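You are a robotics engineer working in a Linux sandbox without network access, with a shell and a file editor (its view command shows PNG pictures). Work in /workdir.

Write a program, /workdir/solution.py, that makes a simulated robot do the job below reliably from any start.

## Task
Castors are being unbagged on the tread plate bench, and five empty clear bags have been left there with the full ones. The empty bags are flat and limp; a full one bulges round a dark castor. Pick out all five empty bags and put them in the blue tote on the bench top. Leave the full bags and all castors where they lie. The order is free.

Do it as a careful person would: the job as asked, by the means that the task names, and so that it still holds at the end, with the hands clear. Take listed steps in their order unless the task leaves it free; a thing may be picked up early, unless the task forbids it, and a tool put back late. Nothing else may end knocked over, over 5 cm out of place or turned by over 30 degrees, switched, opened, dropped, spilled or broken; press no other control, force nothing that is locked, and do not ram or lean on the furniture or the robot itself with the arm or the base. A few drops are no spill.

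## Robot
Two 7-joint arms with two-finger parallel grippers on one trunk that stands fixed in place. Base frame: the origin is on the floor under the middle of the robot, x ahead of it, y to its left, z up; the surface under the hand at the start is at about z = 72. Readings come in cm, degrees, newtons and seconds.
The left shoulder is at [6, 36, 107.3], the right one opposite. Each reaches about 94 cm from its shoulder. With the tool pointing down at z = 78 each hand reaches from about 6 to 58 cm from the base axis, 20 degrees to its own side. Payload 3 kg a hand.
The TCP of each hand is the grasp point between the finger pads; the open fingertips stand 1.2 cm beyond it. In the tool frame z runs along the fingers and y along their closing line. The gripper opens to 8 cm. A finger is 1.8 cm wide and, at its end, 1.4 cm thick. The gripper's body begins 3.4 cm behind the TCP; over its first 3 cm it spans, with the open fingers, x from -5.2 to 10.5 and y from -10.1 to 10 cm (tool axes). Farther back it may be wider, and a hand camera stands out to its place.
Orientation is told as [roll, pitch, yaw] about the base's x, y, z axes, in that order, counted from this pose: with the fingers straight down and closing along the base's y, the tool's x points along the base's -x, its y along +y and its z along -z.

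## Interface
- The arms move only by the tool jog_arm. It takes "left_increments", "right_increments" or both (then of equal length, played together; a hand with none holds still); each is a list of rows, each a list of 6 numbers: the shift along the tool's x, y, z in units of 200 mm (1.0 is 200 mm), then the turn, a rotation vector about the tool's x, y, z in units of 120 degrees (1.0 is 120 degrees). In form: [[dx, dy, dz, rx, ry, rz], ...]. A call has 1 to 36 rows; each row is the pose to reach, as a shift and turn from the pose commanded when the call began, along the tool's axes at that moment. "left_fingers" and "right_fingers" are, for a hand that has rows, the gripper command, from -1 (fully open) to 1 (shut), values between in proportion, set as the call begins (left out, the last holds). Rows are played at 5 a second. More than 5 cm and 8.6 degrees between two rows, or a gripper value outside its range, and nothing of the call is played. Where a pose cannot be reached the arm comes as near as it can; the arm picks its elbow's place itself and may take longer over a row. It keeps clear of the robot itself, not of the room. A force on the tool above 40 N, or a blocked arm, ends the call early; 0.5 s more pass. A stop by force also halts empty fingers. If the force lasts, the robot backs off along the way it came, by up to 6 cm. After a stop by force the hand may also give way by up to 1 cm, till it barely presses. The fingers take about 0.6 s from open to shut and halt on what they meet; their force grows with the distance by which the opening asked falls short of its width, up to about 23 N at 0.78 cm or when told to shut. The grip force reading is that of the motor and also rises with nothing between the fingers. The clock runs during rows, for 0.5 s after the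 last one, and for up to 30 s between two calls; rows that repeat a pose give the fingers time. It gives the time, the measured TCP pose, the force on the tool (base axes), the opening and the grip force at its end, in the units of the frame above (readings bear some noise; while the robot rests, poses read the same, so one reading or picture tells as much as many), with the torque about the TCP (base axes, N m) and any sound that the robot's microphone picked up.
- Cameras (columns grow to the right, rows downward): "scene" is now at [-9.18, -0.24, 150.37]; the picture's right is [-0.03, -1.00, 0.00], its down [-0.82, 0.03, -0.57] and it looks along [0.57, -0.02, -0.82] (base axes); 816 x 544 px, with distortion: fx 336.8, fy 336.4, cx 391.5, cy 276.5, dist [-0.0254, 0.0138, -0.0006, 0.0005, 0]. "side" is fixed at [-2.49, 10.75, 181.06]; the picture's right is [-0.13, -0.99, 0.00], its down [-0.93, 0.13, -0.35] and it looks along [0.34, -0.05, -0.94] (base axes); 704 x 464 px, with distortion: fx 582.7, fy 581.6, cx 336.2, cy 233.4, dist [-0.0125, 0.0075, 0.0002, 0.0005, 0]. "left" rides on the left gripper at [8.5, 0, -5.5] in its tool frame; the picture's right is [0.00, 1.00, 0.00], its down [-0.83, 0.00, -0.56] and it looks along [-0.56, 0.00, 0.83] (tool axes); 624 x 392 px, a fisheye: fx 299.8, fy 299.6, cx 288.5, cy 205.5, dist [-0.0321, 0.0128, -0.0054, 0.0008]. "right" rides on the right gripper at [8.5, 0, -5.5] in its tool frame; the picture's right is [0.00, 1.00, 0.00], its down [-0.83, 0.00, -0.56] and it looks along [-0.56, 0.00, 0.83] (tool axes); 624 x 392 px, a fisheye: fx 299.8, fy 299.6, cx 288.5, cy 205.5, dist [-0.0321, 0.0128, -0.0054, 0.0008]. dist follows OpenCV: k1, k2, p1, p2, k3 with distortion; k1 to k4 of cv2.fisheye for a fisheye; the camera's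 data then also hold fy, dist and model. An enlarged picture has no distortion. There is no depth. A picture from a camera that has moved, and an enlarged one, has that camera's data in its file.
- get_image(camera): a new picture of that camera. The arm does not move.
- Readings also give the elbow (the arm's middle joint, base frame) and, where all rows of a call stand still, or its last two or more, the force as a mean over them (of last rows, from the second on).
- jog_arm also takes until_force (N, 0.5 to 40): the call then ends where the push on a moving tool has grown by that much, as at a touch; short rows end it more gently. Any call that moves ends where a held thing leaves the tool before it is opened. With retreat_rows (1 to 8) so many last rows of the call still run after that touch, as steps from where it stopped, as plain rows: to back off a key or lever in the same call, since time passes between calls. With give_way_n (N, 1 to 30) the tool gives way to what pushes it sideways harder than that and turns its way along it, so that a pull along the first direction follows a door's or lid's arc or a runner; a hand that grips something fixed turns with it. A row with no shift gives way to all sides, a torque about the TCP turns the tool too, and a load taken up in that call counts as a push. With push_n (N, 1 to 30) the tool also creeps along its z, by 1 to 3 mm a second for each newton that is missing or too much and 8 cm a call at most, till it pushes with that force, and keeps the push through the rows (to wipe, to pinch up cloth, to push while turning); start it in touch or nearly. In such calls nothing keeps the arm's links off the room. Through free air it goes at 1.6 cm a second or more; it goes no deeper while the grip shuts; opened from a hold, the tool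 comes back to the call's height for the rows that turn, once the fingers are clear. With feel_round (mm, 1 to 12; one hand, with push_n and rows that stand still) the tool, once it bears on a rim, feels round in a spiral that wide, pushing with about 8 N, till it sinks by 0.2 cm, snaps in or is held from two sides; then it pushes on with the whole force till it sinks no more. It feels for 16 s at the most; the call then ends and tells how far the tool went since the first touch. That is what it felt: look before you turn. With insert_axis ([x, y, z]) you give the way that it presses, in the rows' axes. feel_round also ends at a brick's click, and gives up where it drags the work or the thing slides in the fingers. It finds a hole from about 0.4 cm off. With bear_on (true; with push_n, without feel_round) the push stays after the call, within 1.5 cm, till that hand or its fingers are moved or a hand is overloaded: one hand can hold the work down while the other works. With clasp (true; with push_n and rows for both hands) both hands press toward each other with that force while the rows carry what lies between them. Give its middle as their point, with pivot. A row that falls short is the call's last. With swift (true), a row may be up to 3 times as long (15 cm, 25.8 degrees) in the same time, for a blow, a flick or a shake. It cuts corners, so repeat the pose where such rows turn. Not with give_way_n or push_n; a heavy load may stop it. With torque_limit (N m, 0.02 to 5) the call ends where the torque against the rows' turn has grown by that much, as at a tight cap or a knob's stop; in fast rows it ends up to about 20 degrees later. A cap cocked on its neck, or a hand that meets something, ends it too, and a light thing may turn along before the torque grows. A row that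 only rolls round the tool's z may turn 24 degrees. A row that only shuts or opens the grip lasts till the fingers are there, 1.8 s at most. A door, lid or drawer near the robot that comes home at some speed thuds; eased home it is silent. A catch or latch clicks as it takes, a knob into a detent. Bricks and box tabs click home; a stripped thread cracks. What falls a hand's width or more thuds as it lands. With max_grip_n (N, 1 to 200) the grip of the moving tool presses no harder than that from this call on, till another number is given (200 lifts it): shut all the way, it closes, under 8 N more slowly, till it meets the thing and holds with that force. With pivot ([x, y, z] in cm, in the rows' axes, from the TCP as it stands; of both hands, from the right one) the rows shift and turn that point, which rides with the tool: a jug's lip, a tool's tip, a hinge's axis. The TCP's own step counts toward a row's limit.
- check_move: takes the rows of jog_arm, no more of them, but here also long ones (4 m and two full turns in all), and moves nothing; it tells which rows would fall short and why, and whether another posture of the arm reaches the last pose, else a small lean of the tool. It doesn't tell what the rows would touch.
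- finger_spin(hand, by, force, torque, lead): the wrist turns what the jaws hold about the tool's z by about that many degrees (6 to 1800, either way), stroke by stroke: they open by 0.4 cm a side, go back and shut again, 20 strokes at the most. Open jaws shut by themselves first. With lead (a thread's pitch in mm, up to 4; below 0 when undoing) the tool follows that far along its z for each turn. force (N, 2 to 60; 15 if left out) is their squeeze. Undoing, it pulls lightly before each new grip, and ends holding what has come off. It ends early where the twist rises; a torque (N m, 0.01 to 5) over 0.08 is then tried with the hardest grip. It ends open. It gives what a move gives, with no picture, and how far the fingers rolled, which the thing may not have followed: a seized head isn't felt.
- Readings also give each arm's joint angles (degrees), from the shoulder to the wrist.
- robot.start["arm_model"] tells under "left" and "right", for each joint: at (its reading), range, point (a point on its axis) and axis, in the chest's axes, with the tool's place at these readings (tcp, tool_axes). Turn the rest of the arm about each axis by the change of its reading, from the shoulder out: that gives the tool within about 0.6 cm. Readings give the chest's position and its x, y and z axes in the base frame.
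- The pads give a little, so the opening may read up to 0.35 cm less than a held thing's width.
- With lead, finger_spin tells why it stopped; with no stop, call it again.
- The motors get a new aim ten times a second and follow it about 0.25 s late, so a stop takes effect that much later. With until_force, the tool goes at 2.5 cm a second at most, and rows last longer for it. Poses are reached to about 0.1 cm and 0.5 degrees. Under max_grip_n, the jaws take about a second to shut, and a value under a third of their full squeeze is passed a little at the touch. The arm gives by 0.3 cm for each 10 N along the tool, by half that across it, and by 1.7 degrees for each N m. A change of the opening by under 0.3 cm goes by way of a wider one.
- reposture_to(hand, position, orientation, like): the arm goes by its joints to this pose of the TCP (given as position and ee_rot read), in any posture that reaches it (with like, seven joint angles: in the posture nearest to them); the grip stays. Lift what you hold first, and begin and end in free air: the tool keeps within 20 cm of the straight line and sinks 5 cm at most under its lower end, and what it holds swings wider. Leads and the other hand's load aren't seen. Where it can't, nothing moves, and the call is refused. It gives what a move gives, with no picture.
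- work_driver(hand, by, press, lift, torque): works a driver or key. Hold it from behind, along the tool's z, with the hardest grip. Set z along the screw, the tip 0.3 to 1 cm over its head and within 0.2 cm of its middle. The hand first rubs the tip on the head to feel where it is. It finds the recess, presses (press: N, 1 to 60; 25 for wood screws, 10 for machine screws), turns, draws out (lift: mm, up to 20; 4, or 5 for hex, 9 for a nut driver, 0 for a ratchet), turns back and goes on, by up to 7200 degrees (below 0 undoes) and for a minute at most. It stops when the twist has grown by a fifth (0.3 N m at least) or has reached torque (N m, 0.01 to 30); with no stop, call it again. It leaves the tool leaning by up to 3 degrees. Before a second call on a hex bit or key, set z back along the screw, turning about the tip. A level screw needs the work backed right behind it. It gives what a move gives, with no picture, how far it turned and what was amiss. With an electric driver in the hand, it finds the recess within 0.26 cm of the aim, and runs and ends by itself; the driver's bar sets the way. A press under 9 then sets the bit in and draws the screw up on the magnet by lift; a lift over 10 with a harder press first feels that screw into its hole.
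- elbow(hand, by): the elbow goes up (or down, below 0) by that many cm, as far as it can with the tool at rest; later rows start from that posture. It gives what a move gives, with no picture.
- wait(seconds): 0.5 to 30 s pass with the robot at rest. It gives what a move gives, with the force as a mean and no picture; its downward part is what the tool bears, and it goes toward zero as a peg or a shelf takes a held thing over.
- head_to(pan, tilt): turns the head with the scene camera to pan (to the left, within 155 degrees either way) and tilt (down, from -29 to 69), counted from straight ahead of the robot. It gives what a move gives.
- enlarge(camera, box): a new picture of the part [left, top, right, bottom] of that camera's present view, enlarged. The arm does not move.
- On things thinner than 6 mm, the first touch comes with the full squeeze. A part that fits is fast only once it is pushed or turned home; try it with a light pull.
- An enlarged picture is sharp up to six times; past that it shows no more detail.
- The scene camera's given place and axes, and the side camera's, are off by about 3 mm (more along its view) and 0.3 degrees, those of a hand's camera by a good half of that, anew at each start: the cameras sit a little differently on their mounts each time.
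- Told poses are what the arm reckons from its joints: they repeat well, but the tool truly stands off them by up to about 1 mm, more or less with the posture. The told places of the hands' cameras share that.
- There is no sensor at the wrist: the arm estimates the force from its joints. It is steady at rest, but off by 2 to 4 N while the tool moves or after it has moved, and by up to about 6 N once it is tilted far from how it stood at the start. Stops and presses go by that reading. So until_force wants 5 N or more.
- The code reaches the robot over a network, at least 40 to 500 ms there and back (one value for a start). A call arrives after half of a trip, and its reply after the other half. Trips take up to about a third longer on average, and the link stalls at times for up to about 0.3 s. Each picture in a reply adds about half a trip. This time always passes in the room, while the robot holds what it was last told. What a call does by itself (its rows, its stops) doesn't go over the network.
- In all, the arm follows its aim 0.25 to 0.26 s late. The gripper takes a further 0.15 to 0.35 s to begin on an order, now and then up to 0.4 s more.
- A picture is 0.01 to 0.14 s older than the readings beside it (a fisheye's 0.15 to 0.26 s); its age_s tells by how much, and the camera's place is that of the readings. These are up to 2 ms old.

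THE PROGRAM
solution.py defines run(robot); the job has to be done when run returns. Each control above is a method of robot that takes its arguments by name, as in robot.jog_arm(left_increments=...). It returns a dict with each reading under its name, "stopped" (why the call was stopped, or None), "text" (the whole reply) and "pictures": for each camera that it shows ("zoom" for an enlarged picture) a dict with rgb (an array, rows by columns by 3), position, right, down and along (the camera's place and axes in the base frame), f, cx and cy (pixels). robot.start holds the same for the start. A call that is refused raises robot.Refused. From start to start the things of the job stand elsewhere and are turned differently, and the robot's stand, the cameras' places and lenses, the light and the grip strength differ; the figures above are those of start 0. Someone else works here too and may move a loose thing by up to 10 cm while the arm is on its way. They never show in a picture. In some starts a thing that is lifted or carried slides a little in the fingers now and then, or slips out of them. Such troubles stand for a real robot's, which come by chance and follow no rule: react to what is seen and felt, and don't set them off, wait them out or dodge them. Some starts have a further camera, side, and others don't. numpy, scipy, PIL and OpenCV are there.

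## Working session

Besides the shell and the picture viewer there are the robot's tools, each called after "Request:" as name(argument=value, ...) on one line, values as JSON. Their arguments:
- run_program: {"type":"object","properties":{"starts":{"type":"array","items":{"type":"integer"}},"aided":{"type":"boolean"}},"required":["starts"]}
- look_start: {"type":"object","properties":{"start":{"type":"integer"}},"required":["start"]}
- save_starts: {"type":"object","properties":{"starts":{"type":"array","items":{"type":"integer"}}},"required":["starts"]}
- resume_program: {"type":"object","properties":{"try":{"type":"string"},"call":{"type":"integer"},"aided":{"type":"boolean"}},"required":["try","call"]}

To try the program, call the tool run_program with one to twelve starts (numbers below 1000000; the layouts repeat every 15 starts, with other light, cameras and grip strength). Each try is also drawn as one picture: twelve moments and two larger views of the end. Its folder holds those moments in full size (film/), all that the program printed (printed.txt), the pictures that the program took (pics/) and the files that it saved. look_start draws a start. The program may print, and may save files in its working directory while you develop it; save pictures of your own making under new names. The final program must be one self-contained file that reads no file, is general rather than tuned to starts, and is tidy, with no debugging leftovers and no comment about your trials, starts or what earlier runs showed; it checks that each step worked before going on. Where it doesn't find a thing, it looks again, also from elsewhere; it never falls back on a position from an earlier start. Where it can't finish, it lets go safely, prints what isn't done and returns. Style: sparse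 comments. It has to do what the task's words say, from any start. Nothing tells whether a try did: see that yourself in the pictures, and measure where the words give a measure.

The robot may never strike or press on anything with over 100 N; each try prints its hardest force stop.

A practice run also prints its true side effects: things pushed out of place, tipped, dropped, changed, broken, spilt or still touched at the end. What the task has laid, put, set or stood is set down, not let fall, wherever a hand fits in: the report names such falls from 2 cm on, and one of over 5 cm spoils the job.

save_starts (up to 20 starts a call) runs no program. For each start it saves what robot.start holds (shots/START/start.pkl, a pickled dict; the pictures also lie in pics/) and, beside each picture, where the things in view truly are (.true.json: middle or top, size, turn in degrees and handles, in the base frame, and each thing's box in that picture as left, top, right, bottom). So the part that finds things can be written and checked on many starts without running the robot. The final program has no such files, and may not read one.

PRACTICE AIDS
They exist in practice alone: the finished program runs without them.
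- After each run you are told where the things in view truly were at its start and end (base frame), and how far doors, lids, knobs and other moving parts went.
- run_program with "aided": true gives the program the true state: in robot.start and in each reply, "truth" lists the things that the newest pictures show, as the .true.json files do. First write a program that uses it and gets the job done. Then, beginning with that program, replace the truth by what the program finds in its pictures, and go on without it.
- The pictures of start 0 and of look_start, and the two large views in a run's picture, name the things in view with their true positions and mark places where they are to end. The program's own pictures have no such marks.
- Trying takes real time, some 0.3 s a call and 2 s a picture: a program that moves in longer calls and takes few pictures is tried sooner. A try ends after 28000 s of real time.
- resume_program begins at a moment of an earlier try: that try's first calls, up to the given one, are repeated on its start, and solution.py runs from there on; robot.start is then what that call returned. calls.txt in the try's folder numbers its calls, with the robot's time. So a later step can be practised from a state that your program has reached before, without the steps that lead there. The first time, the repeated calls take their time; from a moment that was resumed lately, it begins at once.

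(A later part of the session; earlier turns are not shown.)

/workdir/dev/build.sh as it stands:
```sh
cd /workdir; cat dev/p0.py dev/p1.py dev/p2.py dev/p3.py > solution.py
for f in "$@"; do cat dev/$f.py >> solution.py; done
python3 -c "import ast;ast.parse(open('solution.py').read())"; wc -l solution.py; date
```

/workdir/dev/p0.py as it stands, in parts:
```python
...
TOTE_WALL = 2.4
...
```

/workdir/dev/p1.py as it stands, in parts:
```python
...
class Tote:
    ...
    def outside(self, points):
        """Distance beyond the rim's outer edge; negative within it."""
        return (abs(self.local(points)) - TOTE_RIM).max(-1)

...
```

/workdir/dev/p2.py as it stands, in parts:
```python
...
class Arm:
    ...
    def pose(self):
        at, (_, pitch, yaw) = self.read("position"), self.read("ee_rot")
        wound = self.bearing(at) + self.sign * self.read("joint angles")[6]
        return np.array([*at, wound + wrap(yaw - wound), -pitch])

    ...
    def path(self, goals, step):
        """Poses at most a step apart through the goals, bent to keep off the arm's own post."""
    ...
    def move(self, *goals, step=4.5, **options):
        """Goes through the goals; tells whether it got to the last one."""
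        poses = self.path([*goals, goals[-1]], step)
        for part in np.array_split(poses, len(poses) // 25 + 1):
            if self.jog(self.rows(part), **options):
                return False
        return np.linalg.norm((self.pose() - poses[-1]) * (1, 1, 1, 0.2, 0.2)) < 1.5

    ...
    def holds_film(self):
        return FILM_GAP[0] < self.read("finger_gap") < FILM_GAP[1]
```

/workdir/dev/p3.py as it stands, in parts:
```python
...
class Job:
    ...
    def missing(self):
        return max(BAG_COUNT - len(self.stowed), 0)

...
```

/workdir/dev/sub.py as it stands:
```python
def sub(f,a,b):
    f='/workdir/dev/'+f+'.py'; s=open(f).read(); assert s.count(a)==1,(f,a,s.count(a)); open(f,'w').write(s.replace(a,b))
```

```bash
cd /workdir; cat dev/p2.py dev/p3.py; cat dev/x2.py; cat dev/dbg.py; ls runs
```

```text
class Link:
    """The robot with its newest readings."""

    def __init__(self, robot):
        self.robot, self.readings = robot, dict(robot.start)

    def call(self, name, **arguments):
        reply = getattr(self.robot, name)(**arguments)
        self.readings.update(reply)
        return reply


class Arm:
    def __init__(self, link, side):
        self.link, self.side, self.sign = link, side, SIDES[side]
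        self.model = link.robot.start["arm_model"][side]
        self.shoulder = self.joints()[0][1]

    def read(self, name):
        return self.link.readings[f"{self.side}_{name}"]

    def bearing(self, at):
        off = np.asarray(at)[..., :2] - self.shoulder[:2]
        return np.degrees(np.arctan2(off[..., 1], off[..., 0]))

    def outward(self, bearing, radius, z):
        return np.array([*(self.shoulder[:2] + radius * heading(bearing)), z, bearing, 0])

    def frame(self):
        turn = Rotation.from_euler("xyz", self.read("ee_rot"), degrees=True)
        return np.array(self.read("position")), turn.as_matrix() @ DOWN

    def pose(self):
        at, (_, pitch, yaw) = self.read("position"), self.read("ee_rot")
        wound = self.bearing(at) + self.sign * self.read("joint angles")[6]
        return np.array([*at, wound + wrap(yaw - wound), -pitch])

    def joints(self):
        """Points and axes of the seven joints."""
        turn = np.array(self.link.readings["chest axes"]).T
        shift = np.array(self.link.readings["chest position"])
        changes = np.subtract(self.read("joint angles"), self.model["at"])
        points, axes = [], []
        for change, point, axis in zip(changes, np.array(self.model["point"]), np.array(self.model["axis"])):
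            points.append(turn @ point + shift)
            axes.append(turn @ axis)
            turn = turn @ Rotation.from_rotvec(axis * change, degrees=True).as_matrix()
            shift = points[-1] - turn @ point
        return np.array(points), np.array(axes)

    def spheres(self, camera):
        """Rows [x, y, z, radius] that cover what this arm may hide from the camera."""
        (_, shoulder, upper, elbow, _, wrist, flange), axes = self.joints()
        at, tool = self.frame()
        foot, finger = np.array([*shoulder[:2], BENCH_Z + 2]), self.read("finger_gap") / 2
        hand = [([0, -8, -7], [0, 8, -7], 4.3)]
        hand += [([0, s * (finger + 0.7), 0.2], [0, s * (finger + 1.8), -3.5], 1.8) for s in (-1, 1)]
        rods = [(foot, shoulder, 9), (foot - [5, 0, 0], foot, 12),
                (shoulder - 7 * axes[1], shoulder + 7 * axes[1], 8), (shoulder, upper, 9),
                (upper, elbow, 9), (elbow - 6 * axes[3], elbow + 6 * axes[3], 8)]
        if camera != self.side:
            hand += [([4, 0, -9], [9, 0, -5.5], 3.5), ([0, -8, -10], [0, 8, -10], 4.3)]
            rods += [(elbow, wrist, 8), (wrist - 7 * axes[5], wrist + 7 * axes[5], 7),
                     (flange, flange - 16 * tool[:, 2], 7)]
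        rods += [(at + tool @ a, at + tool @ b, radius) for a, b, radius in hand]
        return np.array([[*centre, radius] for a, b, radius in rods
                         for centre in np.linspace(a, b, int(2 * np.linalg.norm(b - a) / radius) + 2)])

    def span(self, poses):
        """Distance from the shoulder to the wrist at these poses."""
        along = tool_axes(poses)[..., 2]
        way = self.shoulder - poses[..., :3] + WRIST_BACK * along
        axial = (way * along).sum(-1)
        radial = np.linalg.norm(way - axial[..., None] * along, axis=-1)
        return np.hypot(axial, radial - WRIST_ASIDE)

    def strain(self, poses):
        """Cost of coming down to each pose; infinite where the arm can't."""
        spans = np.array([self.span(backed(poses, z)) for z in (poses[:, 2], RIM_Z, TRAVEL_Z)])
        near, far = spans.min(0), spans.max(0)
        twist = self.sign * (poses[:, 3] - self.bearing(poses))
        low, high = self.model["range"][6]
        hull = hand_hull(poses)
        from_post = distance(hull, self.shoulder).min(1)
        cost = (0.15 * excess(28 - near) ** 2 + 0.4 * excess(far - 67) ** 2 + (twist / 60) ** 2
                + 0.12 * abs(poses[:, 4]) + 0.15 * excess(16 - from_post) ** 2)
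        possible = ((near > 22.5) & (far < 71.2) & (twist > low + 12) & (twist < high - 12)
                    & (from_post > 10.5) & (hull[..., 2].min(1) > BENCH_Z + 0.7))
        return np.where(possible, cost, np.inf)

    def path(self, goals, step):
        """Poses at most a step apart through the goals, bent to keep off the arm's own post."""
        poses, last = [], self.pose()
        for goal in np.array(goals, float):
            count = int(np.linalg.norm((goal - last)[3:]) / max(7, 1.5 * step)) + 1
            while True:
                leg = np.linspace(last, goal, count + 1)
                radii = distance(leg, self.shoulder)
                least = np.minimum(32, np.linspace(radii[0], radii[-1], count + 1))
                leg[:, :2] += (leg[:, :2] - self.shoulder[:2]) * excess(least / radii - 1)[:, None]
                if np.linalg.norm(np.diff(leg[:, :3], axis=0), axis=1).max() <= step:
                    break
                count += 1
            poses.extend(leg[1:])
            last = goal
        return np.array(poses)

    def rows(self, poses):
        at, axes = self.frame()
        turns = Rotation.from_matrix(axes.T @ tool_axes(poses)).as_rotvec(degrees=True)
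        return np.hstack([(poses[:, :3] - at) @ axes / 20, turns / 120]).tolist()

    def jog(self, rows, gap=None, **options):
        options[f"{self.side}_increments"] = rows
        if gap is not None:
            options[f"{self.side}_fingers"] = 1 - 2 * gap / OPEN_GAP
            options.setdefault("max_grip_n", ANY_GRIP)
        return self.link.call("jog_arm", **options)["stopped"]

    def move(self, *goals, step=4.5, **options):
        """Goes through the goals; tells whether it got to the last one."""
        poses = self.path([*goals, goals[-1]], step)
        for part in np.array_split(poses, len(poses) // 25 + 1):
            if self.jog(self.rows(part), **options):
                return False
        return np.linalg.norm((self.pose() - poses[-1]) * (1, 1, 1, 0.2, 0.2)) < 1.5

    def reaches(self, *goals):
        rows = self.rows(self.path(goals, 12))[-36:]
        reply = self.link.call("check_move", **{f"{self.side}_increments": rows})
        return "fall short" not in reply["text"]

    def rise(self, **options):
        pose = self.pose()
        return pose[2] > TRAVEL_Z - 2 or self.move(backed(pose, TRAVEL_Z), step=3, **options)

    def feel_down(self, pose):
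        """Goes toward the pose, slowly near the bench, till the hand touches something; gives its height."""
        near = backed(pose, max(pose[2], CREEP_Z))
        if self.move(near, step=0.6, until_force=TOUCH_FORCE) and pose[2] < CREEP_Z:
            self.move(pose, step=0.13, until_force=TOUCH_FORCE)
        return self.pose()[2]

    def set_gap(self, gap, **options):
        self.jog([[0.0] * 6], gap=gap, **options)

    def gather(self, push):
        """Shuts the fingers on the film under them; tells whether they have a fold of it."""
        self.set_gap(0, **({"push_n": push} if push else {}))
        self.jog([[0, 0, -0.02, 0, 0, 0]])
        if self.read("grip_force") < 0.7 * FIRM_GRIP or not self.holds_film():
            self.set_gap(0, max_grip_n=FIRM_GRIP)
        return FOLD_GAP < self.read("finger_gap") < FILM_GAP[1]

    def holds_film(self):
        return FILM_GAP[0] < self.read("finger_gap") < FILM_GAP[1]


def merged(bags, newer):
    """Both lists in one; of two bags at one place the newer stays, unless the older is the surer."""
    for bag in newer:
        twins = [other for other in bags if distance(other.centre, bag.centre) < 7]
        if bag.plainly_empty() or not any(other.plainly_empty() for other in twins):
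            bags = [other for other in bags if other not in twins] + [bag]
    return bags


def ranked(poses, costs, count=8):
    """The cheapest possible poses as (cost, pose), each unlike the ones before it."""
    chosen = []
    while len(chosen) < count and np.isfinite(costs).any():
        best = costs.argmin()
        chosen.append((costs[best], poses[best]))
        alike = (abs(poses - poses[best]) < (5, 5, 5, 25, 5)).all(1)
        costs = np.where(alike, np.inf, costs)
    return chosen


def wall_cost(poses, tote):
    """Cost of passing the tote's walls on the way down to each pose."""
    room = np.min([tote.clearance(hand_hull(backed(poses, z))).min(1)
                   for z in (poses[:, 2], RIM_Z - 6, RIM_Z - 2)], axis=0)
    return np.where(room > 1.2, 1.5 * excess(3.5 - room) ** 2, np.inf)


def pinch_poses(arm, bag, gap, tote, heap):
    """Poses with both fingertips on the bag and the hand clear of the tote and the full bags."""
    shifts = np.arange(-6, 6.1, 1.5)
    spots = bag.centre + combine(shifts, shifts)
    spots = spots[map_value(bag.depth, spots) > 1.2]
    poses = np.array([[*spot, FILM_Z, bearing + arm.sign * twist, lean]
                      for spot, bearing in zip(spots, arm.bearing(spots))
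                      for twist in range(-195, 106, 15)
                      for lean in (0, 8, -8, 15, -15, 20, -22, -30, -36)]).reshape(-1, 5)
    if not len(poses):
        return []
    across = heading(poses[:, 3] + 90) * (gap / 2 + 0.5)
    costs = (arm.strain(poses) + wall_cost(poses, tote) + 0.3 * distance(poses, bag.centre) ** 2
             + 2 * np.sin(np.radians(poses[:, 3] - bag.angle)) ** 2)
    for tip in (poses[:, :2] + across, poses[:, :2] - across):
        costs += 3 * excess(1 - map_value(bag.depth, tip)) + 20 * map_value(heap, tip)
    bulge = BENCH_Z + np.minimum(6.5, 1.6 * inset(morph(heap, cv2.MORPH_DILATE, 5.0)))
    hull = hand_hull(poses)
    return ranked(poses, costs + 4 * excess(map_value(bulge, hull) - hull[..., 2]).max(1))


def set_down_poses(arm, tote, overhang, used):
    """Poses inside the tote; the overhang is where the bag's middle lies from the fingers at yaw 0."""
    spots = tote.world(combine(np.arange(-12, 12.1, 1.5), np.arange(-7, 7.1, 1.0)))
    poses = np.array([[*spot, SET_DOWN_Z, tote.angle + quarter, lean] for spot in spots
                      for quarter in range(-270, 271, 90) for lean in (0, 10, -10, 20, -20)])
    middles = (poses[:, :2] + overhang[0] * heading(poses[:, 3]) + overhang[1] * heading(poses[:, 3] + 90))
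    costs = (arm.strain(poses) + wall_cost(poses, tote)
             + (excess(abs(tote.local(middles)) - (TOTE_FOOT - 9)) ** 2).sum(1))
    for spot in used:
        costs += 0.03 * excess(11 - distance(middles, tote.world(spot))) ** 2
    return ranked(poses, costs)


class Job:
    def __init__(self, robot):
        self.link = Link(robot)
        self.arms = [Arm(self.link, side) for side in SIDES]
        self.arm = self.tote = self.pinched_at = None
        self.leads = []      # bags on the bench that may be empty
        self.sightings = []  # place and shade of each whole bag in each view
        self.tried = []      # places where a look or a pinch came to nothing
        self.lost_at = []    # places where a bag got away from the fingers
        self.stowed = []     # places in the tote where a bag was set down
        self.lost_over_tote = 0
        self.once_bare = np.zeros(MAP_SHAPE, bool)
        self.heap = np.zeros(MAP_SHAPE, bool)

    def view(self, camera, picture=None):
        picture = picture or self.link.call("get_image", camera=camera)["pictures"][camera]
        return View(picture, np.vstack([arm.spheres(camera) for arm in self.arms]))

    def head_view(self, at):
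        way = np.array([*at[:2], BENCH_Z]) - self.link.robot.start["pictures"]["scene"]["position"]
        aim = np.degrees([np.arctan2(way[1], way[0]), np.arctan2(-way[2], np.hypot(*way[:2]))])
        if abs(aim - self.link.readings["head pan, tilt"]).max() > 10:
            self.link.call("head_to", pan=float(aim[0]), tilt=float(min(aim[1], 68)))
        return self.view("scene")

    def candidates(self, view):
        bags = view.bags(view.film)
        self.sightings += [(*bag.centre, bag.shade) for bag in bags if bag.is_whole()]
        for bag in bags:
            # A castor that is faint from here may have shown better from elsewhere.
            shades = [sighting[2] for sighting in self.sightings if distance(sighting, bag.centre) < 4]
            bag.shade = (bag.shade + np.mean(shades or [bag.shade])) / 2
        return [bag for bag in bags if bag.may_be_empty()]

    def strays(self, view):
        """A bag that got away may be crumpled, but it lies where the bench was bare."""
        if not (self.lost_at and self.missing()):
            return []
        pieces = view.bags(morph(view.film & self.once_bare, cv2.MORPH_OPEN, 3.5))
        bags = [replace(bag, strayed=True) for bag in pieces if distance(self.lost_at, bag.centre).min() < 25]
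        return [bag for bag in bags if bag.may_be_empty()]

    def take_in(self, view):
        """Brings the maps and the leads up to date; gives this view's possibly empty bags."""
        view.leave_out(self.tote)
        bare = view.bare()
        self.sightings = [sighting for sighting in self.sightings if not map_value(bare, sighting)]
        bags = merged(self.strays(view), self.candidates(view))
        self.leads = merged([lead for lead in self.leads if not view.shows_gone(lead)], bags)
        self.once_bare |= bare
        self.heap = np.where(view.seen, view.film, self.heap)
        for bag in bags + self.leads:
            if bag.looks_empty():
                self.heap &= ~morph(bag.depth > 0, cv2.MORPH_DILATE, 2.0)
        return bags

    def use(self, arm):
        """Makes this the working arm, with the other one out of its way."""
        if arm is not self.arm:
            self.park(next(other for other in self.arms if other is not arm))
            self.arm = arm

    def park(self, arm):
        self.travel(arm, arm.outward(60 * arm.sign, 36, SURVEY_Z + 6))

    def travel(self, arm, pose, **options):
        """Moves an empty hand through free air, in another posture if the present one won't do."""
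        if not (arm.rise() or arm.rise()):
            raise Stuck(f"the {arm.side} hand can't be lifted")
        if arm.move(pose, **options):
            return True
        try:
            self.link.call("reposture_to", hand=arm.side, position=pose[:3].tolist(),
                           orientation=[0.0, float(-pose[4]), float(wrap(pose[3]))], like=arm.model["at"])
        except self.link.robot.Refused:
            return False
        return arm.move(pose, **options)

    def other_views(self):
        """Views from more and more places."""
        for spot in self.lost_at[-1:]:
            bearing, radius = self.arm.bearing(spot), distance(spot, self.arm.shoulder)
            if self.travel(self.arm, self.arm.outward(bearing, np.clip(radius - 15, 32, 68), SURVEY_Z), gap=OPEN_GAP):
                yield self.view(self.arm.side)
        for arm in self.arms:
            self.park(arm)
        for y in (0, 60, -60):
            yield self.head_view((50, y))
        for arm in self.arms:
            for bearing, radius in ((35, 32), (-10, 32), (-55, 38), (-25, 62), (10, 60)):
                self.use(arm)
                if self.travel(arm, arm.outward(arm.sign * bearing, radius, SURVEY_Z)):
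                    yield self.view(arm.side)

    def survey(self):
        pictures = self.link.robot.start["pictures"]
        views = [self.view(camera, pictures.get(camera)) for camera in ("scene", *SIDES)]
        further = self.other_views()
        while not (tote := find_tote(views[-3:])):
            views.append(next(further, None))
            if views[-1] is None:
                raise Stuck("the blue tote was not found")
        self.tote = tote
        for view in views:
            self.take_in(view)

    def follow_tote(self, views):
        """Fits the tote anew; tells whether it stands where it was thought to."""
        votes = [(view.eye, view.tote_votes()) for view in views]
        old, self.tote = self.tote, self.tote.refitted(votes, range(-20, 21, 10))
        return distance(old.centre, self.tote.centre) < 1.5 and abs(old.angle - self.tote.angle) < 4

    def missing(self):
        return max(BAG_COUNT - len(self.stowed), 0)

    def failures(self, bag):
        return sum(distance(spot, bag.centre) < 5 for spot in self.tried)

    def plain_lead(self):
        """The plainly empty bag nearest to the tote, so that the way there is clear."""
        leads = [lead for lead in self.leads if lead.plainly_empty() and self.failures(lead) < 6]
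        if not leads and self.missing():
            leads = [lead for lead in self.leads if lead.likely_empty() and not self.failures(lead)]
        return min(leads, key=lambda lead: self.tote.outside(lead.centre), default=None)

    def doubtful_lead(self):
        leads = [lead for lead in self.leads if not self.failures(lead)]
        return min(leads, key=lambda lead: lead.shade - 0.2 * (lead.free + lead.hidden), default=None)

    def search(self):
        for view in self.other_views():
            self.take_in(view)
            if self.plain_lead():
                return True
        return False

    def plan_pinch(self, bag, gap):
        """The arm that best reaches both the bag and the tote, and its pinch poses."""
        plans = []
        for arm in self.arms:
            pinches = pinch_poses(arm, bag, gap, self.tote, self.heap)
            places = pinches and set_down_poses(arm, self.tote, (0, 0), [])
            if places:
                cost = pinches[0][0] + places[0][0] + 5 * (arm is not self.arm)
                plans.append((cost, arm, [pose for _, pose in pinches]))
        return min(plans, key=lambda plan: plan[0])[1:] if plans else (None, [])

    def inspect(self, lead, gap):
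        """Looks at a lead from close above; gives the bag if it lies there and is empty."""
        self.leads.remove(lead)
        arm, poses = self.plan_pinch(lead, gap)
        if arm is None:
            return None
        self.use(arm)
        above = backed(poses[0], TRAVEL_Z)
        behind = above - [*(4 * heading(above[3])), 0, 0, 0]
        if not self.travel(arm, behind if 25 < arm.span(behind) < 70 else above, gap=gap):
            return None
        view = self.view(arm.side)
        if self.tote.outside(lead.centre) < 25:
            self.follow_tote([view, self.head_view(self.tote.centre)])
        if lead.plainly_empty() and view.shows_gone(lead):
            self.lost_at.append(lead.centre)
        bags = [bag for bag in self.take_in(view) if bag.looks_empty() and distance(bag.centre, lead.centre) < 5]
        return bags[0] if bags else None

    def pinch(self, bag, gap, push):
        """Presses the open fingers onto the bag, gathers it up and lifts it."""
        arm = self.arm
        poses = (pose for _, pose in pinch_poses(arm, bag, gap, self.tote, self.heap))
        pose = next((pose for pose in poses if arm.reaches(backed(pose, TRAVEL_Z), pose)), None)
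        if pose is None or not arm.move(backed(pose, TRAVEL_Z), backed(pose, GUARD_Z), gap=gap):
            return False
        if not self.lower(backed(pose, FILM_Z - 1.5), FILM_Z + 1.2):
            return False
        self.pinched_at = pose
        self.once_bare |= morph(bag.depth > 0, cv2.MORPH_DILATE, 4.0)
        if not arm.gather(push):
            self.lost_at.append(pose[:2])
            arm.set_gap(gap)
            return False
        self.leads = [lead for lead in self.leads if distance(lead.centre, bag.centre) > 5]
        # Slowly at first, so that a neighbour lying on its edge slides off.
        return self.carry(backed(pose, RIM_Z), step=0.8) and self.carry(backed(pose, TRAVEL_Z), step=2.5)

    def lower(self, pose, low_enough):
        """Feels down toward the pose; an early touch is believed only if it comes again."""
        for _ in range(2):
            z = self.arm.feel_down(pose)
            if z < low_enough:
                return True
            self.arm.move(backed(pose, z + 1.5))
        return False

    def carry(self, *goals, step=3.5):
        """Moves the held bag through the goals; tells whether it is still held."""
        for _ in range(3):
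            arrived = self.arm.move(*goals, step=step)
            if not self.arm.holds_film():
                self.lost_at.append(self.arm.pose()[:2])
                self.lost_over_tote += int(self.tote.outside(self.lost_at[-1]) < 0)
                return False
            if arrived:
                return True
            goals = goals[-1:]
        self.put_back()
        return False

    def route(self, pose):
        """Way to a pose above the tote that goes straight in over the nearest wall."""
        above = backed(pose, TRAVEL_Z)
        entry = self.tote.world(np.clip(self.tote.local(self.arm.pose()), 10 - TOTE_RIM, TOTE_RIM - 10))
        gates = np.linspace([*entry, *above[2:]], above, 5)
        spans = self.arm.span(gates)
        return [*gates[(spans > 25) & (spans < 69)][:1], above]

    def plan_set_down(self, overhang):
        for _, pose in set_down_poses(self.arm, self.tote, overhang, self.stowed):
            if self.arm.reaches(*self.route(pose), pose):
                return pose
        return None

    def stow(self, bag):
        """Carries the held bag to the tote and sets it down inside."""
        arm = self.arm
        overhang = heading(self.pinched_at[3] + np.array([0, 90])) @ (bag.centre - self.pinched_at[:2])
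        for _ in range(4):
            pose = self.plan_set_down(overhang)
            if pose is None:
                break
            spot, turn = self.tote.local(pose), pose[3] - self.tote.angle
            if not self.carry(*self.route(pose)):
                return False
            if not self.follow_tote([self.view(arm.side), self.head_view(self.tote.centre)]):
                continue
            pose = np.array([*self.tote.world(spot), SET_DOWN_Z, self.tote.angle + turn, pose[4]])
            if not self.carry(backed(pose, GUARD_Z)):
                return False
            if self.lower(pose, SET_DOWN_Z + 3.5):
                arm.set_gap(OPEN_GAP)
                arm.rise()
                return self.confirm_stowed(pose)
            if not self.carry(backed(pose, TRAVEL_Z)):
                return False
        self.put_back()
        return False

    def confirm_stowed(self, pose):
        view = self.view(self.arm.side)
        if (view.film & (distance(map_points(FILM_Z), pose) < 10)).sum() * CELL ** 2 < 30:
            self.lost_at.append(pose[:2])
            return False
        self.stowed.append(self.tote.local(pose))
        return True

    def put_back(self):
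        """Sets a held bag down where it was picked up."""
        arm = self.arm
        if arm is None or not arm.holds_film():
            return
        arm.rise()
        if arm.move(backed(self.pinched_at, TRAVEL_Z)):
            arm.feel_down(backed(self.pinched_at, FILM_Z + 0.5))
        else:
            arm.feel_down(backed(arm.pose(), SET_DOWN_Z))
        self.lost_at.append(arm.pose()[:2])
        arm.set_gap(OPEN_GAP)
        arm.rise()

    def fetch(self, lead):
        gap, push = PINCHES[self.failures(lead) % len(PINCHES)]
        bag = self.inspect(lead, gap)
        if bag and self.pinch(bag, gap, push) and self.stow(bag):
            return True
        self.tried.append(lead.centre)
        if bag:
            self.arm.rise()
            self.take_in(self.view(self.arm.side))
        return False

    def work(self):
        self.survey()
        searched = False
        for _ in range(MAX_ROUNDS):
            if not self.plain_lead() and not searched:
                if self.missing():
                    searched = not self.search()
                else:
                    self.park(self.arm)
                    self.take_in(self.head_view((self.tote.centre + self.pinched_at[:2]) / 2))
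                    searched = True
            lead = self.plain_lead() or (self.doubtful_lead() if self.missing() > self.lost_over_tote else None)
            if lead is None:
                return
            if self.fetch(lead):
                searched = False

    def finish(self):
        self.put_back()
        if self.arm:
            self.arm.rise()


def run(robot):
    job = Job(robot)
    for stage in (job.work, job.finish):
        try:
            stage()
        except (Stuck, robot.Refused) as trouble:
            print(f"Stopped: {trouble}")
    if job.missing() > job.lost_over_tote:
        print(f"Not done: {job.missing()} of the {BAG_COUNT} empty bags could not be set down in the tote.")
    elif job.missing():
        print(f"No empty bag is left on the bench, but {job.missing()} slipped out over the tote instead of being set down.")
    else:
        print("All five empty bags are in the tote.")

_stow=Job.stow; _fetch=Job.fetch; _D=[0,0]
_PLAN={38:(-1.2,8),80:(2.5,30),-2:(3,12),23:None,91:None}
def fetch(self,lead):
    if not hasattr(self,'outs'): self.outs=_PLAN[min(_PLAN,key=lambda k:abs(k-self.tote.centre[1]))]
    if self.outs is None:
        self.tote=Tote(self.tote.place+[(0,10,0),(7,-7,15),(-10,0,-10),(0,-10,0),(7,7,-20)][_D[1]%5]); _D[1]+=1
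        print('TESTSHIFT',self.tote.place)
    return _fetch(self,lead)
def stow(self,bag):
    _D[0]+=1
    if self.outs and _D[0] in(1,4):
        want=self.outs[_D[0]//4]
        pose=self.plan_set_down((0,0)); P=self.arm.path(self.route(pose),.2)
        p=P[np.argmax(self.tote.outside(P)<want)]
        self.arm.move(p); self.arm.set_gap(3); self.arm.jog([[0]*6]*3); self.arm.set_gap(0)
        print('TESTDROP',want,p.round(1),self.arm.read('finger_gap'))
    return _stow(self,bag)
Job.stow=stow; Job.fetch=fetch


import time as _t, pickle as _p, functools as _f
_LOG=[]
def _fmt(v):
    if isinstance(v,Bag): return 'Bag(%.1f,%.1f a%d ang%d s%.3f t%.2f f%.2f h%.2f%s%s)'%(*v.centre,v.area,v.angle,v.shade,v.tint,v.free,v.hidden,' H'*v.strayed,' P'*bool(v.plainly_empty()))
    if isinstance(v,np.ndarray): return str(np.round(v,1).tolist())
    if isinstance(v,(list,tuple)): return '['+', '.join(map(_fmt,v))+']'
    if isinstance(v,Arm): return v.side
    if isinstance(v,View): return 'V'
    return str(v)
def _tr(cls,name):
    f=getattr(cls,name)
    @_f.wraps(f)
    def g(s,*a,**k):
        r=f(s,*a,**k)
        print('#',name,_fmt(a),'->',_fmt(r),_fmt(s.tote.place) if name in('follow_tote','survey') else '')
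        return r
    setattr(cls,name,g)
for _n in 'survey follow_tote take_in inspect pinch lower carry plan_set_down stow confirm_stowed put_back fetch search use'.split():
    if hasattr(Job,_n): _tr(Job,_n)
_call=Link.call; _N=[0]; _TR={}
def _c(s,name,**k):
    t=_t.time(); r=_call(s,name,**k); _N[0]+=1
    h=[x for x in SIDES if x+'_increments' in k]
    m=' %d %s %s (%.0fs)'%(_N[0],name,{a.replace('_increments',''):(len(b) if 'incr' in a else b) for a,b in k.items()},_t.time()-t)
    if name=='check_move': m+=' '+r['text']
    elif h: m+=' t%s %s %s F%s gap %s/%s %s'%(r['time_s'],*[r[h[0]+'_'+x] for x in('position','ee_rot','ft_force','finger_gap','grip_force')],r['stopped'] or '')
    if h and name=='jog_arm': m+=''.join(' !!'+l for l in r['text'].split('\n') if not l.startswith(('left','right','chest','head','time_s','stopped','stops so far')) and 'changed by as much' not in l)
    print(m)
    for c,p in r.get('pictures',{}).items():
        _LOG.append((_N[0],c,{**p,'rgb':cv2.imencode('.png',p['rgb'])[1]},{a:b for a,b in s.readings.items() if a not in('pictures','text')}))
    for x in r.get('truth',[]):
        if 'empty' in x['name'] or 'tote' in x['name'] or 'full' in x['name']:
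            key=tuple(np.round(x['centre']))
            if not any(np.linalg.norm(np.subtract(key,o))<2.5 for o in _TR) and ('full' not in x['name'] or 0):
                print('      TRUTH',x['name'][:14],x['centre'],x.get('top_z'),x.get('yaw')); _TR[key]=1
    return r
Link.call=_c
_run=run
def run(robot):
    try: _run(robot)
    finally:
        _p.dump(_LOG,open('log.pkl','wb')); print('\n'*3000)
002_start0
003_start0
005_start1
005_start10
005_start17
005_start3
005_start8
005_start9
006_start10
006_start13
006_start2
006_start6
006_start9
007_start1
007_start2
007_start24
007_start3
007_start4
007_start5
007_start6
007_start8
008_start4
009_start4
010_start1050
010_start10501
010_start12006
010_start2107
010_start3011
010_start4512
010_start5009
010_start6010
010_start7513
010_start9009
011_start2107
012_start0
012_start11
012_start13
012_start7
013_start11
013_start18
013_start26
013_start3
014_start0
014_start10
014_start5
014_start6
014_start9
```

```bash
cd /workdir; for s in 9 10; do echo == $s; grep -E '^(#|TEST|No |All|Not|Stop)' runs/014_start$s/printed.txt | grep -vE '^# (lower|use|plan_set_down)' | cut -c1-260; done
```

```text
== 9
# take_in [V] -> [Bag(36.2,25.3 a141 ang76 s0.049 t1.07 f0.90 h0.00 P), Bag(36.7,5.7 a137 ang90 s0.065 t1.08 f0.96 h0.00 P), Bag(26.0,13.8 a132 ang71 s0.041 t1.08 f0.87 h0.00 P)] 
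# take_in [V] -> [Bag(36.1,25.9 a147 ang75 s0.043 t1.10 f0.61 h0.31), Bag(37.7,6.9 a132 ang90 s0.065 t1.06 f0.94 h0.00 P), Bag(38.2,52.9 a98 ang38 s0.013 t1.08 f0.75 h0.25)] 
# take_in [V] -> [] 
# survey [] -> None [35.5, 80.4, -6.9]
# take_in [V] -> [Bag(36.8,26.2 a127 ang75 s0.040 t1.09 f0.87 h0.00 P), Bag(26.9,14.7 a139 ang70 s0.033 t1.08 f0.86 h0.00 P), Bag(37.2,10.4 a60 ang3 s0.044 t1.08 f0.72 h0.22), Bag(29.3,36.3 a50 ang41 s0.016 t1.08 f0.68 h0.32)] 
# inspect [Bag(36.2,25.3 a141 ang76 s0.049 t1.07 f0.90 h0.00 P), 5.5] -> Bag(36.8,26.2 a127 ang75 s0.040 t1.09 f0.87 h0.00 P) 
# carry [[38.2, 26.9, 84.0, 27.4, -8.0]] -> True 
# carry [[39.5, 27.6, 95.0, 27.4, -8.0]] -> True 
# pinch [Bag(36.8,26.2 a127 ang75 s0.040 t1.09 f0.87 h0.00 P), 5.5, 0] -> True 
TESTDROP 2.5 [43.5 61.9 95.  68.4 -2.2] 0.0
# carry [[44.8, 74.2, 95.0, 83.1, 0.0], [32.9, 83.7, 95.0, 83.1, 0.0]] -> False 
# stow [Bag(36.8,26.2 a127 ang75 s0.040 t1.09 f0.87 h0.00 P)] -> False 
# take_in [V] -> [] 
# fetch [Bag(36.2,25.3 a141 ang76 s0.049 t1.07 f0.90 h0.00 P)] -> False 
# take_in [V] -> [Bag(37.2,7.4 a113 ang92 s0.066 t1.09 f0.76 h0.19), Bag(26.8,14.2 a131 ang67 s0.044 t1.09 f0.96 h0.00 P)] 
# inspect [Bag(26.9,14.7 a139 ang70 s0.033 t1.08 f0.86 h0.00 P), 5.5] -> Bag(26.8,14.2 a131 ang67 s0.044 t1.09 f0.96 h0.00 P) 
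# carry [[26.8, 11.3, 84.0, -91.3, -15.0]] -> True 
# carry [[26.7, 8.4, 95.0, -91.3, -15.0]] -> True 
# pinch [Bag(26.8,14.2 a131 ang67 s0.044 t1.09 f0.96 h0.00 P), 5.5, 0] -> True 
# carry [[34.7, 75.4, 95.0, 83.1, 0.0], [32.9, 83.7, 95.0, 83.1, 0.0]] -> True 
# follow_tote [[V, V]] -> True [35.8, 80.4, -7.5]
# carry [[33.2, 83.7, 87.0, 82.5, 0.0]] -> True 
# confirm_stowed [[33.2, 83.7, 74.8, 82.5, 0.0]] -> True 
# stow [Bag(26.8,14.2 a131 ang67 s0.044 t1.09 f0.96 h0.00 P)] -> True 
# fetch [Bag(26.9,14.7 a139 ang70 s0.033 t1.08 f0.86 h0.00 P)] -> True 
# take_in [V] -> [Bag(37.1,6.8 a124 ang90 s0.069 t1.08 f0.92 h0.00 P), Bag(74.6,-5.4 a112 ang173 s0.107 t1.07 f0.42 h0.36)] 
# inspect [Bag(37.7,6.9 a132 ang90 s0.065 t1.06 f0.94 h0.00 P), 5.5] -> Bag(37.1,6.8 a124 ang90 s0.069 t1.08 f0.92 h0.00 P) 
# carry [[37.1, 6.8, 84.0, -43.2, 0.0]] -> True 
# carry [[37.1, 6.8, 95.0, -43.2, 0.0]] -> True 
# pinch [Bag(37.1,6.8 a124 ang90 s0.069 t1.08 f0.92 h0.00 P), 5.5, 0] -> True 
# carry [[45.0, 74.1, 95.0, 82.5, 0.0], [39.0, 82.0, 95.0, 82.5, 0.0]] -> True 
# follow_tote [[V, V]] -> True [35.5, 79.6, -6.9]
# carry [[38.8, 81.2, 87.0, 83.1, 0.0]] -> True 
# confirm_stowed [[38.8, 81.2, 74.8, 83.1, 0.0]] -> True 
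# stow [Bag(37.1,6.8 a124 ang90 s0.069 t1.08 f0.92 h0.00 P)] -> True 
# fetch [Bag(37.7,6.9 a132 ang90 s0.065 t1.06 f0.94 h0.00 P)] -> True 
# follow_tote [[V, V]] -> True [36.3, 80.4, -6.2]
# take_in [V] -> [Bag(36.0,51.5 a124 ang39 s0.041 t1.07 f0.84 h0.00 P), Bag(39.8,60.1 a53 ang158 s0.057 t1.07 f0.59 h0.15)] 
# inspect [Bag(38.2,52.9 a98 ang38 s0.013 t1.08 f0.75 h0.25), 5.5] -> Bag(36.0,51.5 a124 ang39 s0.041 t1.07 f0.84 h0.00 P) 
# carry [[36.8, 52.8, 84.0, 57.3, -8.0]] -> True 
# carry [[37.7, 54.1, 95.0, 57.3, -8.0]] -> True 
# pinch [Bag(36.0,51.5 a124 ang39 s0.041 t1.07 f0.84 h0.00 P), 5.5, 0] -> True 
TESTDROP 30 [37.7 54.3 95.  57.5 -7.7] 0.0
# carry [[39.9, 74.9, 95.0, 83.8, 0.0], [31.9, 81.9, 95.0, 83.8, 0.0]] -> False 
# stow [Bag(36.0,51.5 a124 ang39 s0.041 t1.07 f0.84 h0.00 P)] -> False 
# take_in [V] -> [] 
# fetch [Bag(38.2,52.9 a98 ang38 s0.013 t1.08 f0.75 h0.25)] -> False 
# take_in [V] -> [Bag(45.0,56.3 a177 ang180 s0.070 t1.09 f0.70 h0.25), Bag(53.2,31.7 a126 ang180 s0.113 t1.08 f0.32 h0.58), Bag(26.7,39.9 a132 ang122 s0.028 t1.09 f1.00 h0.00 P)] 
# inspect [Bag(29.3,36.3 a50 ang41 s0.016 t1.08 f0.68 h0.32), 5.5] -> Bag(26.7,39.9 a132 ang122 s0.028 t1.09 f1.00 h0.00 P) 
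# carry [[33.1, 35.5, 84.0, -34.3, -36.0]] -> True 
# carry [[39.7, 31.0, 95.0, -34.3, -36.0]] -> True 
# pinch [Bag(26.7,39.9 a132 ang122 s0.028 t1.09 f1.00 h0.00 P), 5.5, 0] -> True 
# carry [[44.4, 74.5, 95.0, 83.8, 0.0], [31.9, 81.9, 95.0, 83.8, 0.0]] -> True 
# follow_tote [[V, V]] -> True [35.8, 80.1, -6.2]
# carry [[31.4, 81.6, 87.0, 83.8, 0.0]] -> True 
# confirm_stowed [[31.4, 81.6, 74.8, 83.8, 0.0]] -> True 
# stow [Bag(26.7,39.9 a132 ang122 s0.028 t1.09 f1.00 h0.00 P)] -> True 
# fetch [Bag(29.3,36.3 a50 ang41 s0.016 t1.08 f0.68 h0.32)] -> True 
# take_in [V] -> [Bag(43.6,57.3 a161 ang63 s0.081 t1.08 f0.76 h0.15)] 
# take_in [V] -> [Bag(46.3,54.8 a93 ang72 s0.060 t1.07 f0.48 h0.38)] 
# take_in [V] -> [] 
# take_in [V] -> [] 
# take_in [V] -> [Bag(43.7,57.3 a158 ang59 s0.091 t1.08 f0.75 h0.16)] 
# take_in [V] -> [Bag(44.0,57.0 a157 ang139 s0.079 t1.07 f0.73 h0.16)] 
# take_in [V] -> [] 
# take_in [V] -> [] 
# take_in [V] -> [] 
# take_in [V] -> [] 
# take_in [V] -> [] 
# take_in [V] -> [Bag(46.1,54.9 a93 ang65 s0.089 t1.06 f0.48 h0.38)] 
# take_in [V] -> [] 
# take_in [V] -> [] 
# search [] -> False 
# put_back [] -> None 
No empty bag is left on the bench, but 2 slipped out over the tote instead of being set down.
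== 10
# take_in [V] -> [Bag(82.2,-73.4 a134 ang87 s0.062 t1.04 f0.91 h0.00 P), Bag(81.3,-27.7 a133 ang37 s0.068 t1.06 f0.93 h0.07 P), Bag(81.9,-54.0 a133 ang73 s0.088 t1.05 f0.89 h0.00 P), Bag(71.1,-65.3 a146 ang70 s0.103 t1.06 f0.90 h0.00), Bag(71.4,-40.2 a146 ang1
# take_in [V] -> [Bag(71.0,-40.1 a158 ang122 s0.035 t1.04 f0.89 h0.11 P), Bag(81.3,-54.1 a119 ang65 s0.086 t1.03 f0.78 h0.21)] 
# take_in [V] -> [Bag(81.6,-73.6 a137 ang88 s0.039 t1.05 f0.90 h0.00 P), Bag(80.9,-54.2 a127 ang78 s0.063 t1.06 f0.85 h0.00 P), Bag(70.8,-40.2 a143 ang121 s0.032 t1.08 f1.00 h0.00 P), Bag(80.6,-27.9 a132 ang38 s0.051 t1.08 f1.00 h0.00 P), Bag(70.6,-65.5 a150 a
# survey [] -> None [79.2, -2.0, 0.0]
# follow_tote [[V, V]] -> True [79.2, -2.0, 0.0]
# take_in [V] -> [Bag(81.4,-28.4 a123 ang37 s0.035 t1.09 f1.00 h0.00 P), Bag(70.9,-37.4 a66 ang119 s0.027 t1.08 f0.60 h0.38)] 
# inspect [Bag(80.6,-27.9 a132 ang38 s0.051 t1.08 f1.00 h0.00 P), 5.5] -> Bag(81.4,-28.4 a123 ang37 s0.035 t1.09 f1.00 h0.00 P) 
# carry [[79.9, -29.9, 84.0, 49.8, 0.0]] -> True 
# carry [[79.9, -29.9, 95.0, 49.8, 0.0]] -> True 
# pinch [Bag(81.4,-28.4 a123 ang37 s0.035 t1.09 f1.00 h0.00 P), 5.5, 0] -> True 
TESTDROP 3 [ 78.  -19.9  95.   31.8   0.2] 0.0
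# carry [[76.3, -4.5, 95.0, 0.0, 0.0], [74.7, -2.0, 95.0, 0.0, 0.0]] -> False 
# stow [Bag(81.4,-28.4 a123 ang37 s0.035 t1.09 f1.00 h0.00 P)] -> False 
# take_in [V] -> [Bag(71.4,-37.7 a98 ang120 s0.034 t1.07 f0.58 h0.41)] 
# fetch [Bag(80.6,-27.9 a132 ang38 s0.051 t1.08 f1.00 h0.00 P)] -> False 
# follow_tote [[V, V]] -> True [79.2, -2.0, 0.0]
# take_in [V] -> [Bag(78.4,-20.1 a98 ang180 s0.112 t1.09 f0.68 h0.32 H P), Bag(81.0,-53.3 a118 ang75 s0.066 t1.08 f0.69 h0.20), Bag(71.1,-40.0 a138 ang121 s0.038 t1.08 f1.00 h0.00 P), Bag(70.3,-65.7 a141 ang75 s0.064 t1.06 f0.77 h0.15)] 
# inspect [Bag(70.8,-40.2 a143 ang121 s0.032 t1.08 f1.00 h0.00 P), 5.5] -> Bag(71.1,-40.0 a138 ang121 s0.038 t1.08 f1.00 h0.00 P) 
# carry [[71.1, -40.0, 84.0, -33.5, 0.0]] -> True 
# carry [[71.1, -40.0, 95.0, -33.5, 0.0]] -> True 
# pinch [Bag(71.1,-40.0 a138 ang121 s0.038 t1.08 f1.00 h0.00 P), 5.5, 0] -> True 
# carry [[71.1, -7.0, 95.0, 0.0, 0.0], [74.7, -2.0, 95.0, 0.0, 0.0]] -> True 
# follow_tote [[V, V]] -> True [79.2, -2.0, 0.0]
# carry [[74.7, -2.0, 87.0, 0.0, 0.0]] -> True 
# confirm_stowed [[74.7, -2.0, 74.8, 0.0, 0.0]] -> True 
# stow [Bag(71.1,-40.0 a138 ang121 s0.038 t1.08 f1.00 h0.00 P)] -> True 
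# fetch [Bag(70.8,-40.2 a143 ang121 s0.032 t1.08 f1.00 h0.00 P)] -> True 
# follow_tote [[V, V]] -> True [79.2, -2.0, 0.0]
# take_in [V] -> [Bag(78.1,-20.8 a95 ang180 s0.078 t1.06 f0.68 h0.32 H P)] 
# inspect [Bag(78.4,-20.1 a98 ang180 s0.112 t1.09 f0.68 h0.32 H P), 5.5] -> Bag(78.1,-20.8 a95 ang180 s0.078 t1.06 f0.68 h0.32 H P) 
# carry [[76.3, -27.6, 84.0, 84.9, 20.0]] -> True 
# carry [[75.9, -31.6, 95.0, 84.9, 20.0]] -> True 
# pinch [Bag(78.1,-20.8 a95 ang180 s0.078 t1.06 f0.68 h0.32 H P), 5.5, 0] -> True 
# carry [[75.8, -7.0, 95.0, 0.0, 10.0], [74.1, -2.0, 95.0, 0.0, 10.0]] -> True 
# follow_tote [[V, V]] -> True [79.4, -2.0, -0.6]
# carry [[75.8, -1.9, 87.0, -0.6, 10.0]] -> True 
# confirm_stowed [[77.9, -2.0, 74.8, -0.6, 10.0]] -> True 
# stow [Bag(78.1,-20.8 a95 ang180 s0.078 t1.06 f0.68 h0.32 H P)] -> True 
# fetch [Bag(78.4,-20.1 a98 ang180 s0.112 t1.09 f0.68 h0.32 H P)] -> True 
# take_in [V] -> [Bag(103.8,-85.9 a113 ang60 s0.111 t1.05 f0.32 h0.25), Bag(81.5,-53.4 a133 ang74 s0.053 t1.10 f0.89 h0.00 P), Bag(71.3,-65.3 a146 ang70 s0.046 t1.08 f0.85 h0.00 P), Bag(94.4,-72.8 a97 ang14 s0.104 t1.06 f0.39 h0.29), Bag(82.7,-71.5 a96 ang85 s
# inspect [Bag(80.9,-54.2 a127 ang78 s0.063 t1.06 f0.85 h0.00 P), 5.5] -> Bag(81.5,-53.4 a133 ang74 s0.053 t1.10 f0.89 h0.00 P) 
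# carry [[80.1, -53.8, 84.0, 17.1, 8.0]] -> True 
# carry [[78.6, -54.3, 95.0, 17.1, 8.0]] -> True 
# pinch [Bag(81.5,-53.4 a133 ang74 s0.053 t1.10 f0.89 h0.00 P), 5.5, 0] -> True 
TESTDROP 12 [ 78.8 -28.9  95.   55.8   9.1] 0.0
# carry [[79.1, -7.0, 95.0, 89.4, 10.0], [74.9, -2.5, 95.0, 89.4, 10.0]] -> False 
# stow [Bag(81.5,-53.4 a133 ang74 s0.053 t1.10 f0.89 h0.00 P)] -> False 
# take_in [V] -> [] 
# fetch [Bag(80.9,-54.2 a127 ang78 s0.063 t1.06 f0.85 h0.00 P)] -> False 
# take_in [V] -> [Bag(82.4,-73.4 a136 ang90 s0.050 t1.07 f0.84 h0.12 P), Bag(71.5,-65.4 a136 ang67 s0.043 t1.08 f0.98 h0.00 P)] 
# inspect [Bag(71.3,-65.3 a146 ang70 s0.046 t1.08 f0.85 h0.00 P), 5.5] -> Bag(71.5,-65.4 a136 ang67 s0.043 t1.08 f0.98 h0.00 P) 
# carry [[71.5, -65.4, 84.0, -84.2, 0.0]] -> True 
# carry [[71.5, -65.4, 95.0, -84.2, 0.0]] -> True 
# pinch [Bag(71.5,-65.4 a136 ang67 s0.043 t1.08 f0.98 h0.00 P), 5.5, 0] -> True 
# carry [[72.2, -6.9, 95.0, 89.4, 10.0], [74.9, -2.5, 95.0, 89.4, 10.0]] -> True 
# follow_tote [[V, V]] -> True [78.7, -2.0, 0.0]
# carry [[74.2, -1.1, 87.0, 90.0, 10.0]] -> True 
# confirm_stowed [[74.2, 1.0, 74.8, 90.0, 10.0]] -> True 
# stow [Bag(71.5,-65.4 a136 ang67 s0.043 t1.08 f0.98 h0.00 P)] -> True 
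# fetch [Bag(71.3,-65.3 a146 ang70 s0.046 t1.08 f0.85 h0.00 P)] -> True 
# take_in [V] -> [Bag(81.7,-73.4 a135 ang88 s0.061 t1.08 f0.95 h0.00 P)] 
# inspect [Bag(82.4,-73.4 a136 ang90 s0.050 t1.07 f0.84 h0.12 P), 5.5] -> Bag(81.7,-73.4 a135 ang88 s0.061 t1.08 f0.95 h0.00 P) 
# carry [[77.2, -69.4, 84.0, -40.8, 20.0]] -> True 
# carry [[74.2, -66.8, 95.0, -40.8, 20.0]] -> True 
# pinch [Bag(81.7,-73.4 a135 ang88 s0.061 t1.08 f0.95 h0.00 P), 5.5, 0] -> True 
# carry [[74.2, -7.0, 95.0, 0.0, 10.0], [73.6, -2.0, 95.0, 0.0, 10.0]] -> True 
# follow_tote [[V, V]] -> True [79.4, -2.0, -0.6]
# carry [[75.8, -1.9, 87.0, -0.6, 10.0]] -> True 
# confirm_stowed [[77.9, -2.0, 74.8, -0.6, 10.0]] -> True 
# stow [Bag(81.7,-73.4 a135 ang88 s0.061 t1.08 f0.95 h0.00 P)] -> True 
# fetch [Bag(82.4,-73.4 a136 ang90 s0.050 t1.07 f0.84 h0.12 P)] -> True 
# take_in [V] -> [Bag(79.0,-29.1 a83 ang135 s0.070 t1.08 f1.00 h0.00)] 
# take_in [V] -> [] 
# take_in [V] -> [] 
# take_in [V] -> [] 
# take_in [V] -> [] 
# take_in [V] -> [] 
# take_in [V] -> [] 
# take_in [V] -> [Bag(79.4,-30.8 a74 ang116 s0.109 t1.07 f0.77 h0.23)] 
# take_in [V] -> [] 
# take_in [V] -> [] 
# take_in [V] -> [Bag(79.3,-28.5 a85 ang138 s0.095 t1.07 f1.00 h0.00)] 
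# take_in [V] -> [] 
# take_in [V] -> [Bag(79.2,-29.2 a83 ang135 s0.075 t1.08 f1.00 h0.00)] 
# take_in [V] -> [Bag(79.5,-28.2 a79 ang135 s0.035 t1.08 f1.00 h0.00)] 
# search [] -> False 
# put_back [] -> None 
No empty bag is left on the bench, but 1 slipped out over the tote instead of being set down.
```

```bash
cd /workdir; python3 - <<'E'
import sys; sys.path.insert(0,'dev')
from sub import sub
sub('p3','''        for _ in range(3):
            arrived = self.arm.move(*goals, step=step)
            if not self.arm.holds_film():
                self.lost_at.append(self.arm.pose()[:2])
                self.lost_over_tote += int(self.tote.outside(self.lost_at[-1]) < 0)
                return False
''','''        arm = self.arm
        for _ in range(3):
            start = arm.pose()
            arrived = arm.holds_film() and arm.move(*goals, step=step)
            if not arm.holds_film():
                self.lost_at.extend(np.linspace(start, arm.pose(), 4)[:, :2])
                self.lost_over_tote += int(self.tote.outside(arm.pose()) < -2 * TOTE_WALL)
                return False
''')
sub('p3','''        print(f"No empty bag is left on the bench, but {job.missing()} slipped out over the tote instead of being set down.")''',
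'''        print(f"No further empty bag was found; {job.missing()} slipped out over the tote instead of being set down.")''')
E
sh dev/build.sh x2 dbg
```

```text
927 solution.py
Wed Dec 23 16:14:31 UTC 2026
```

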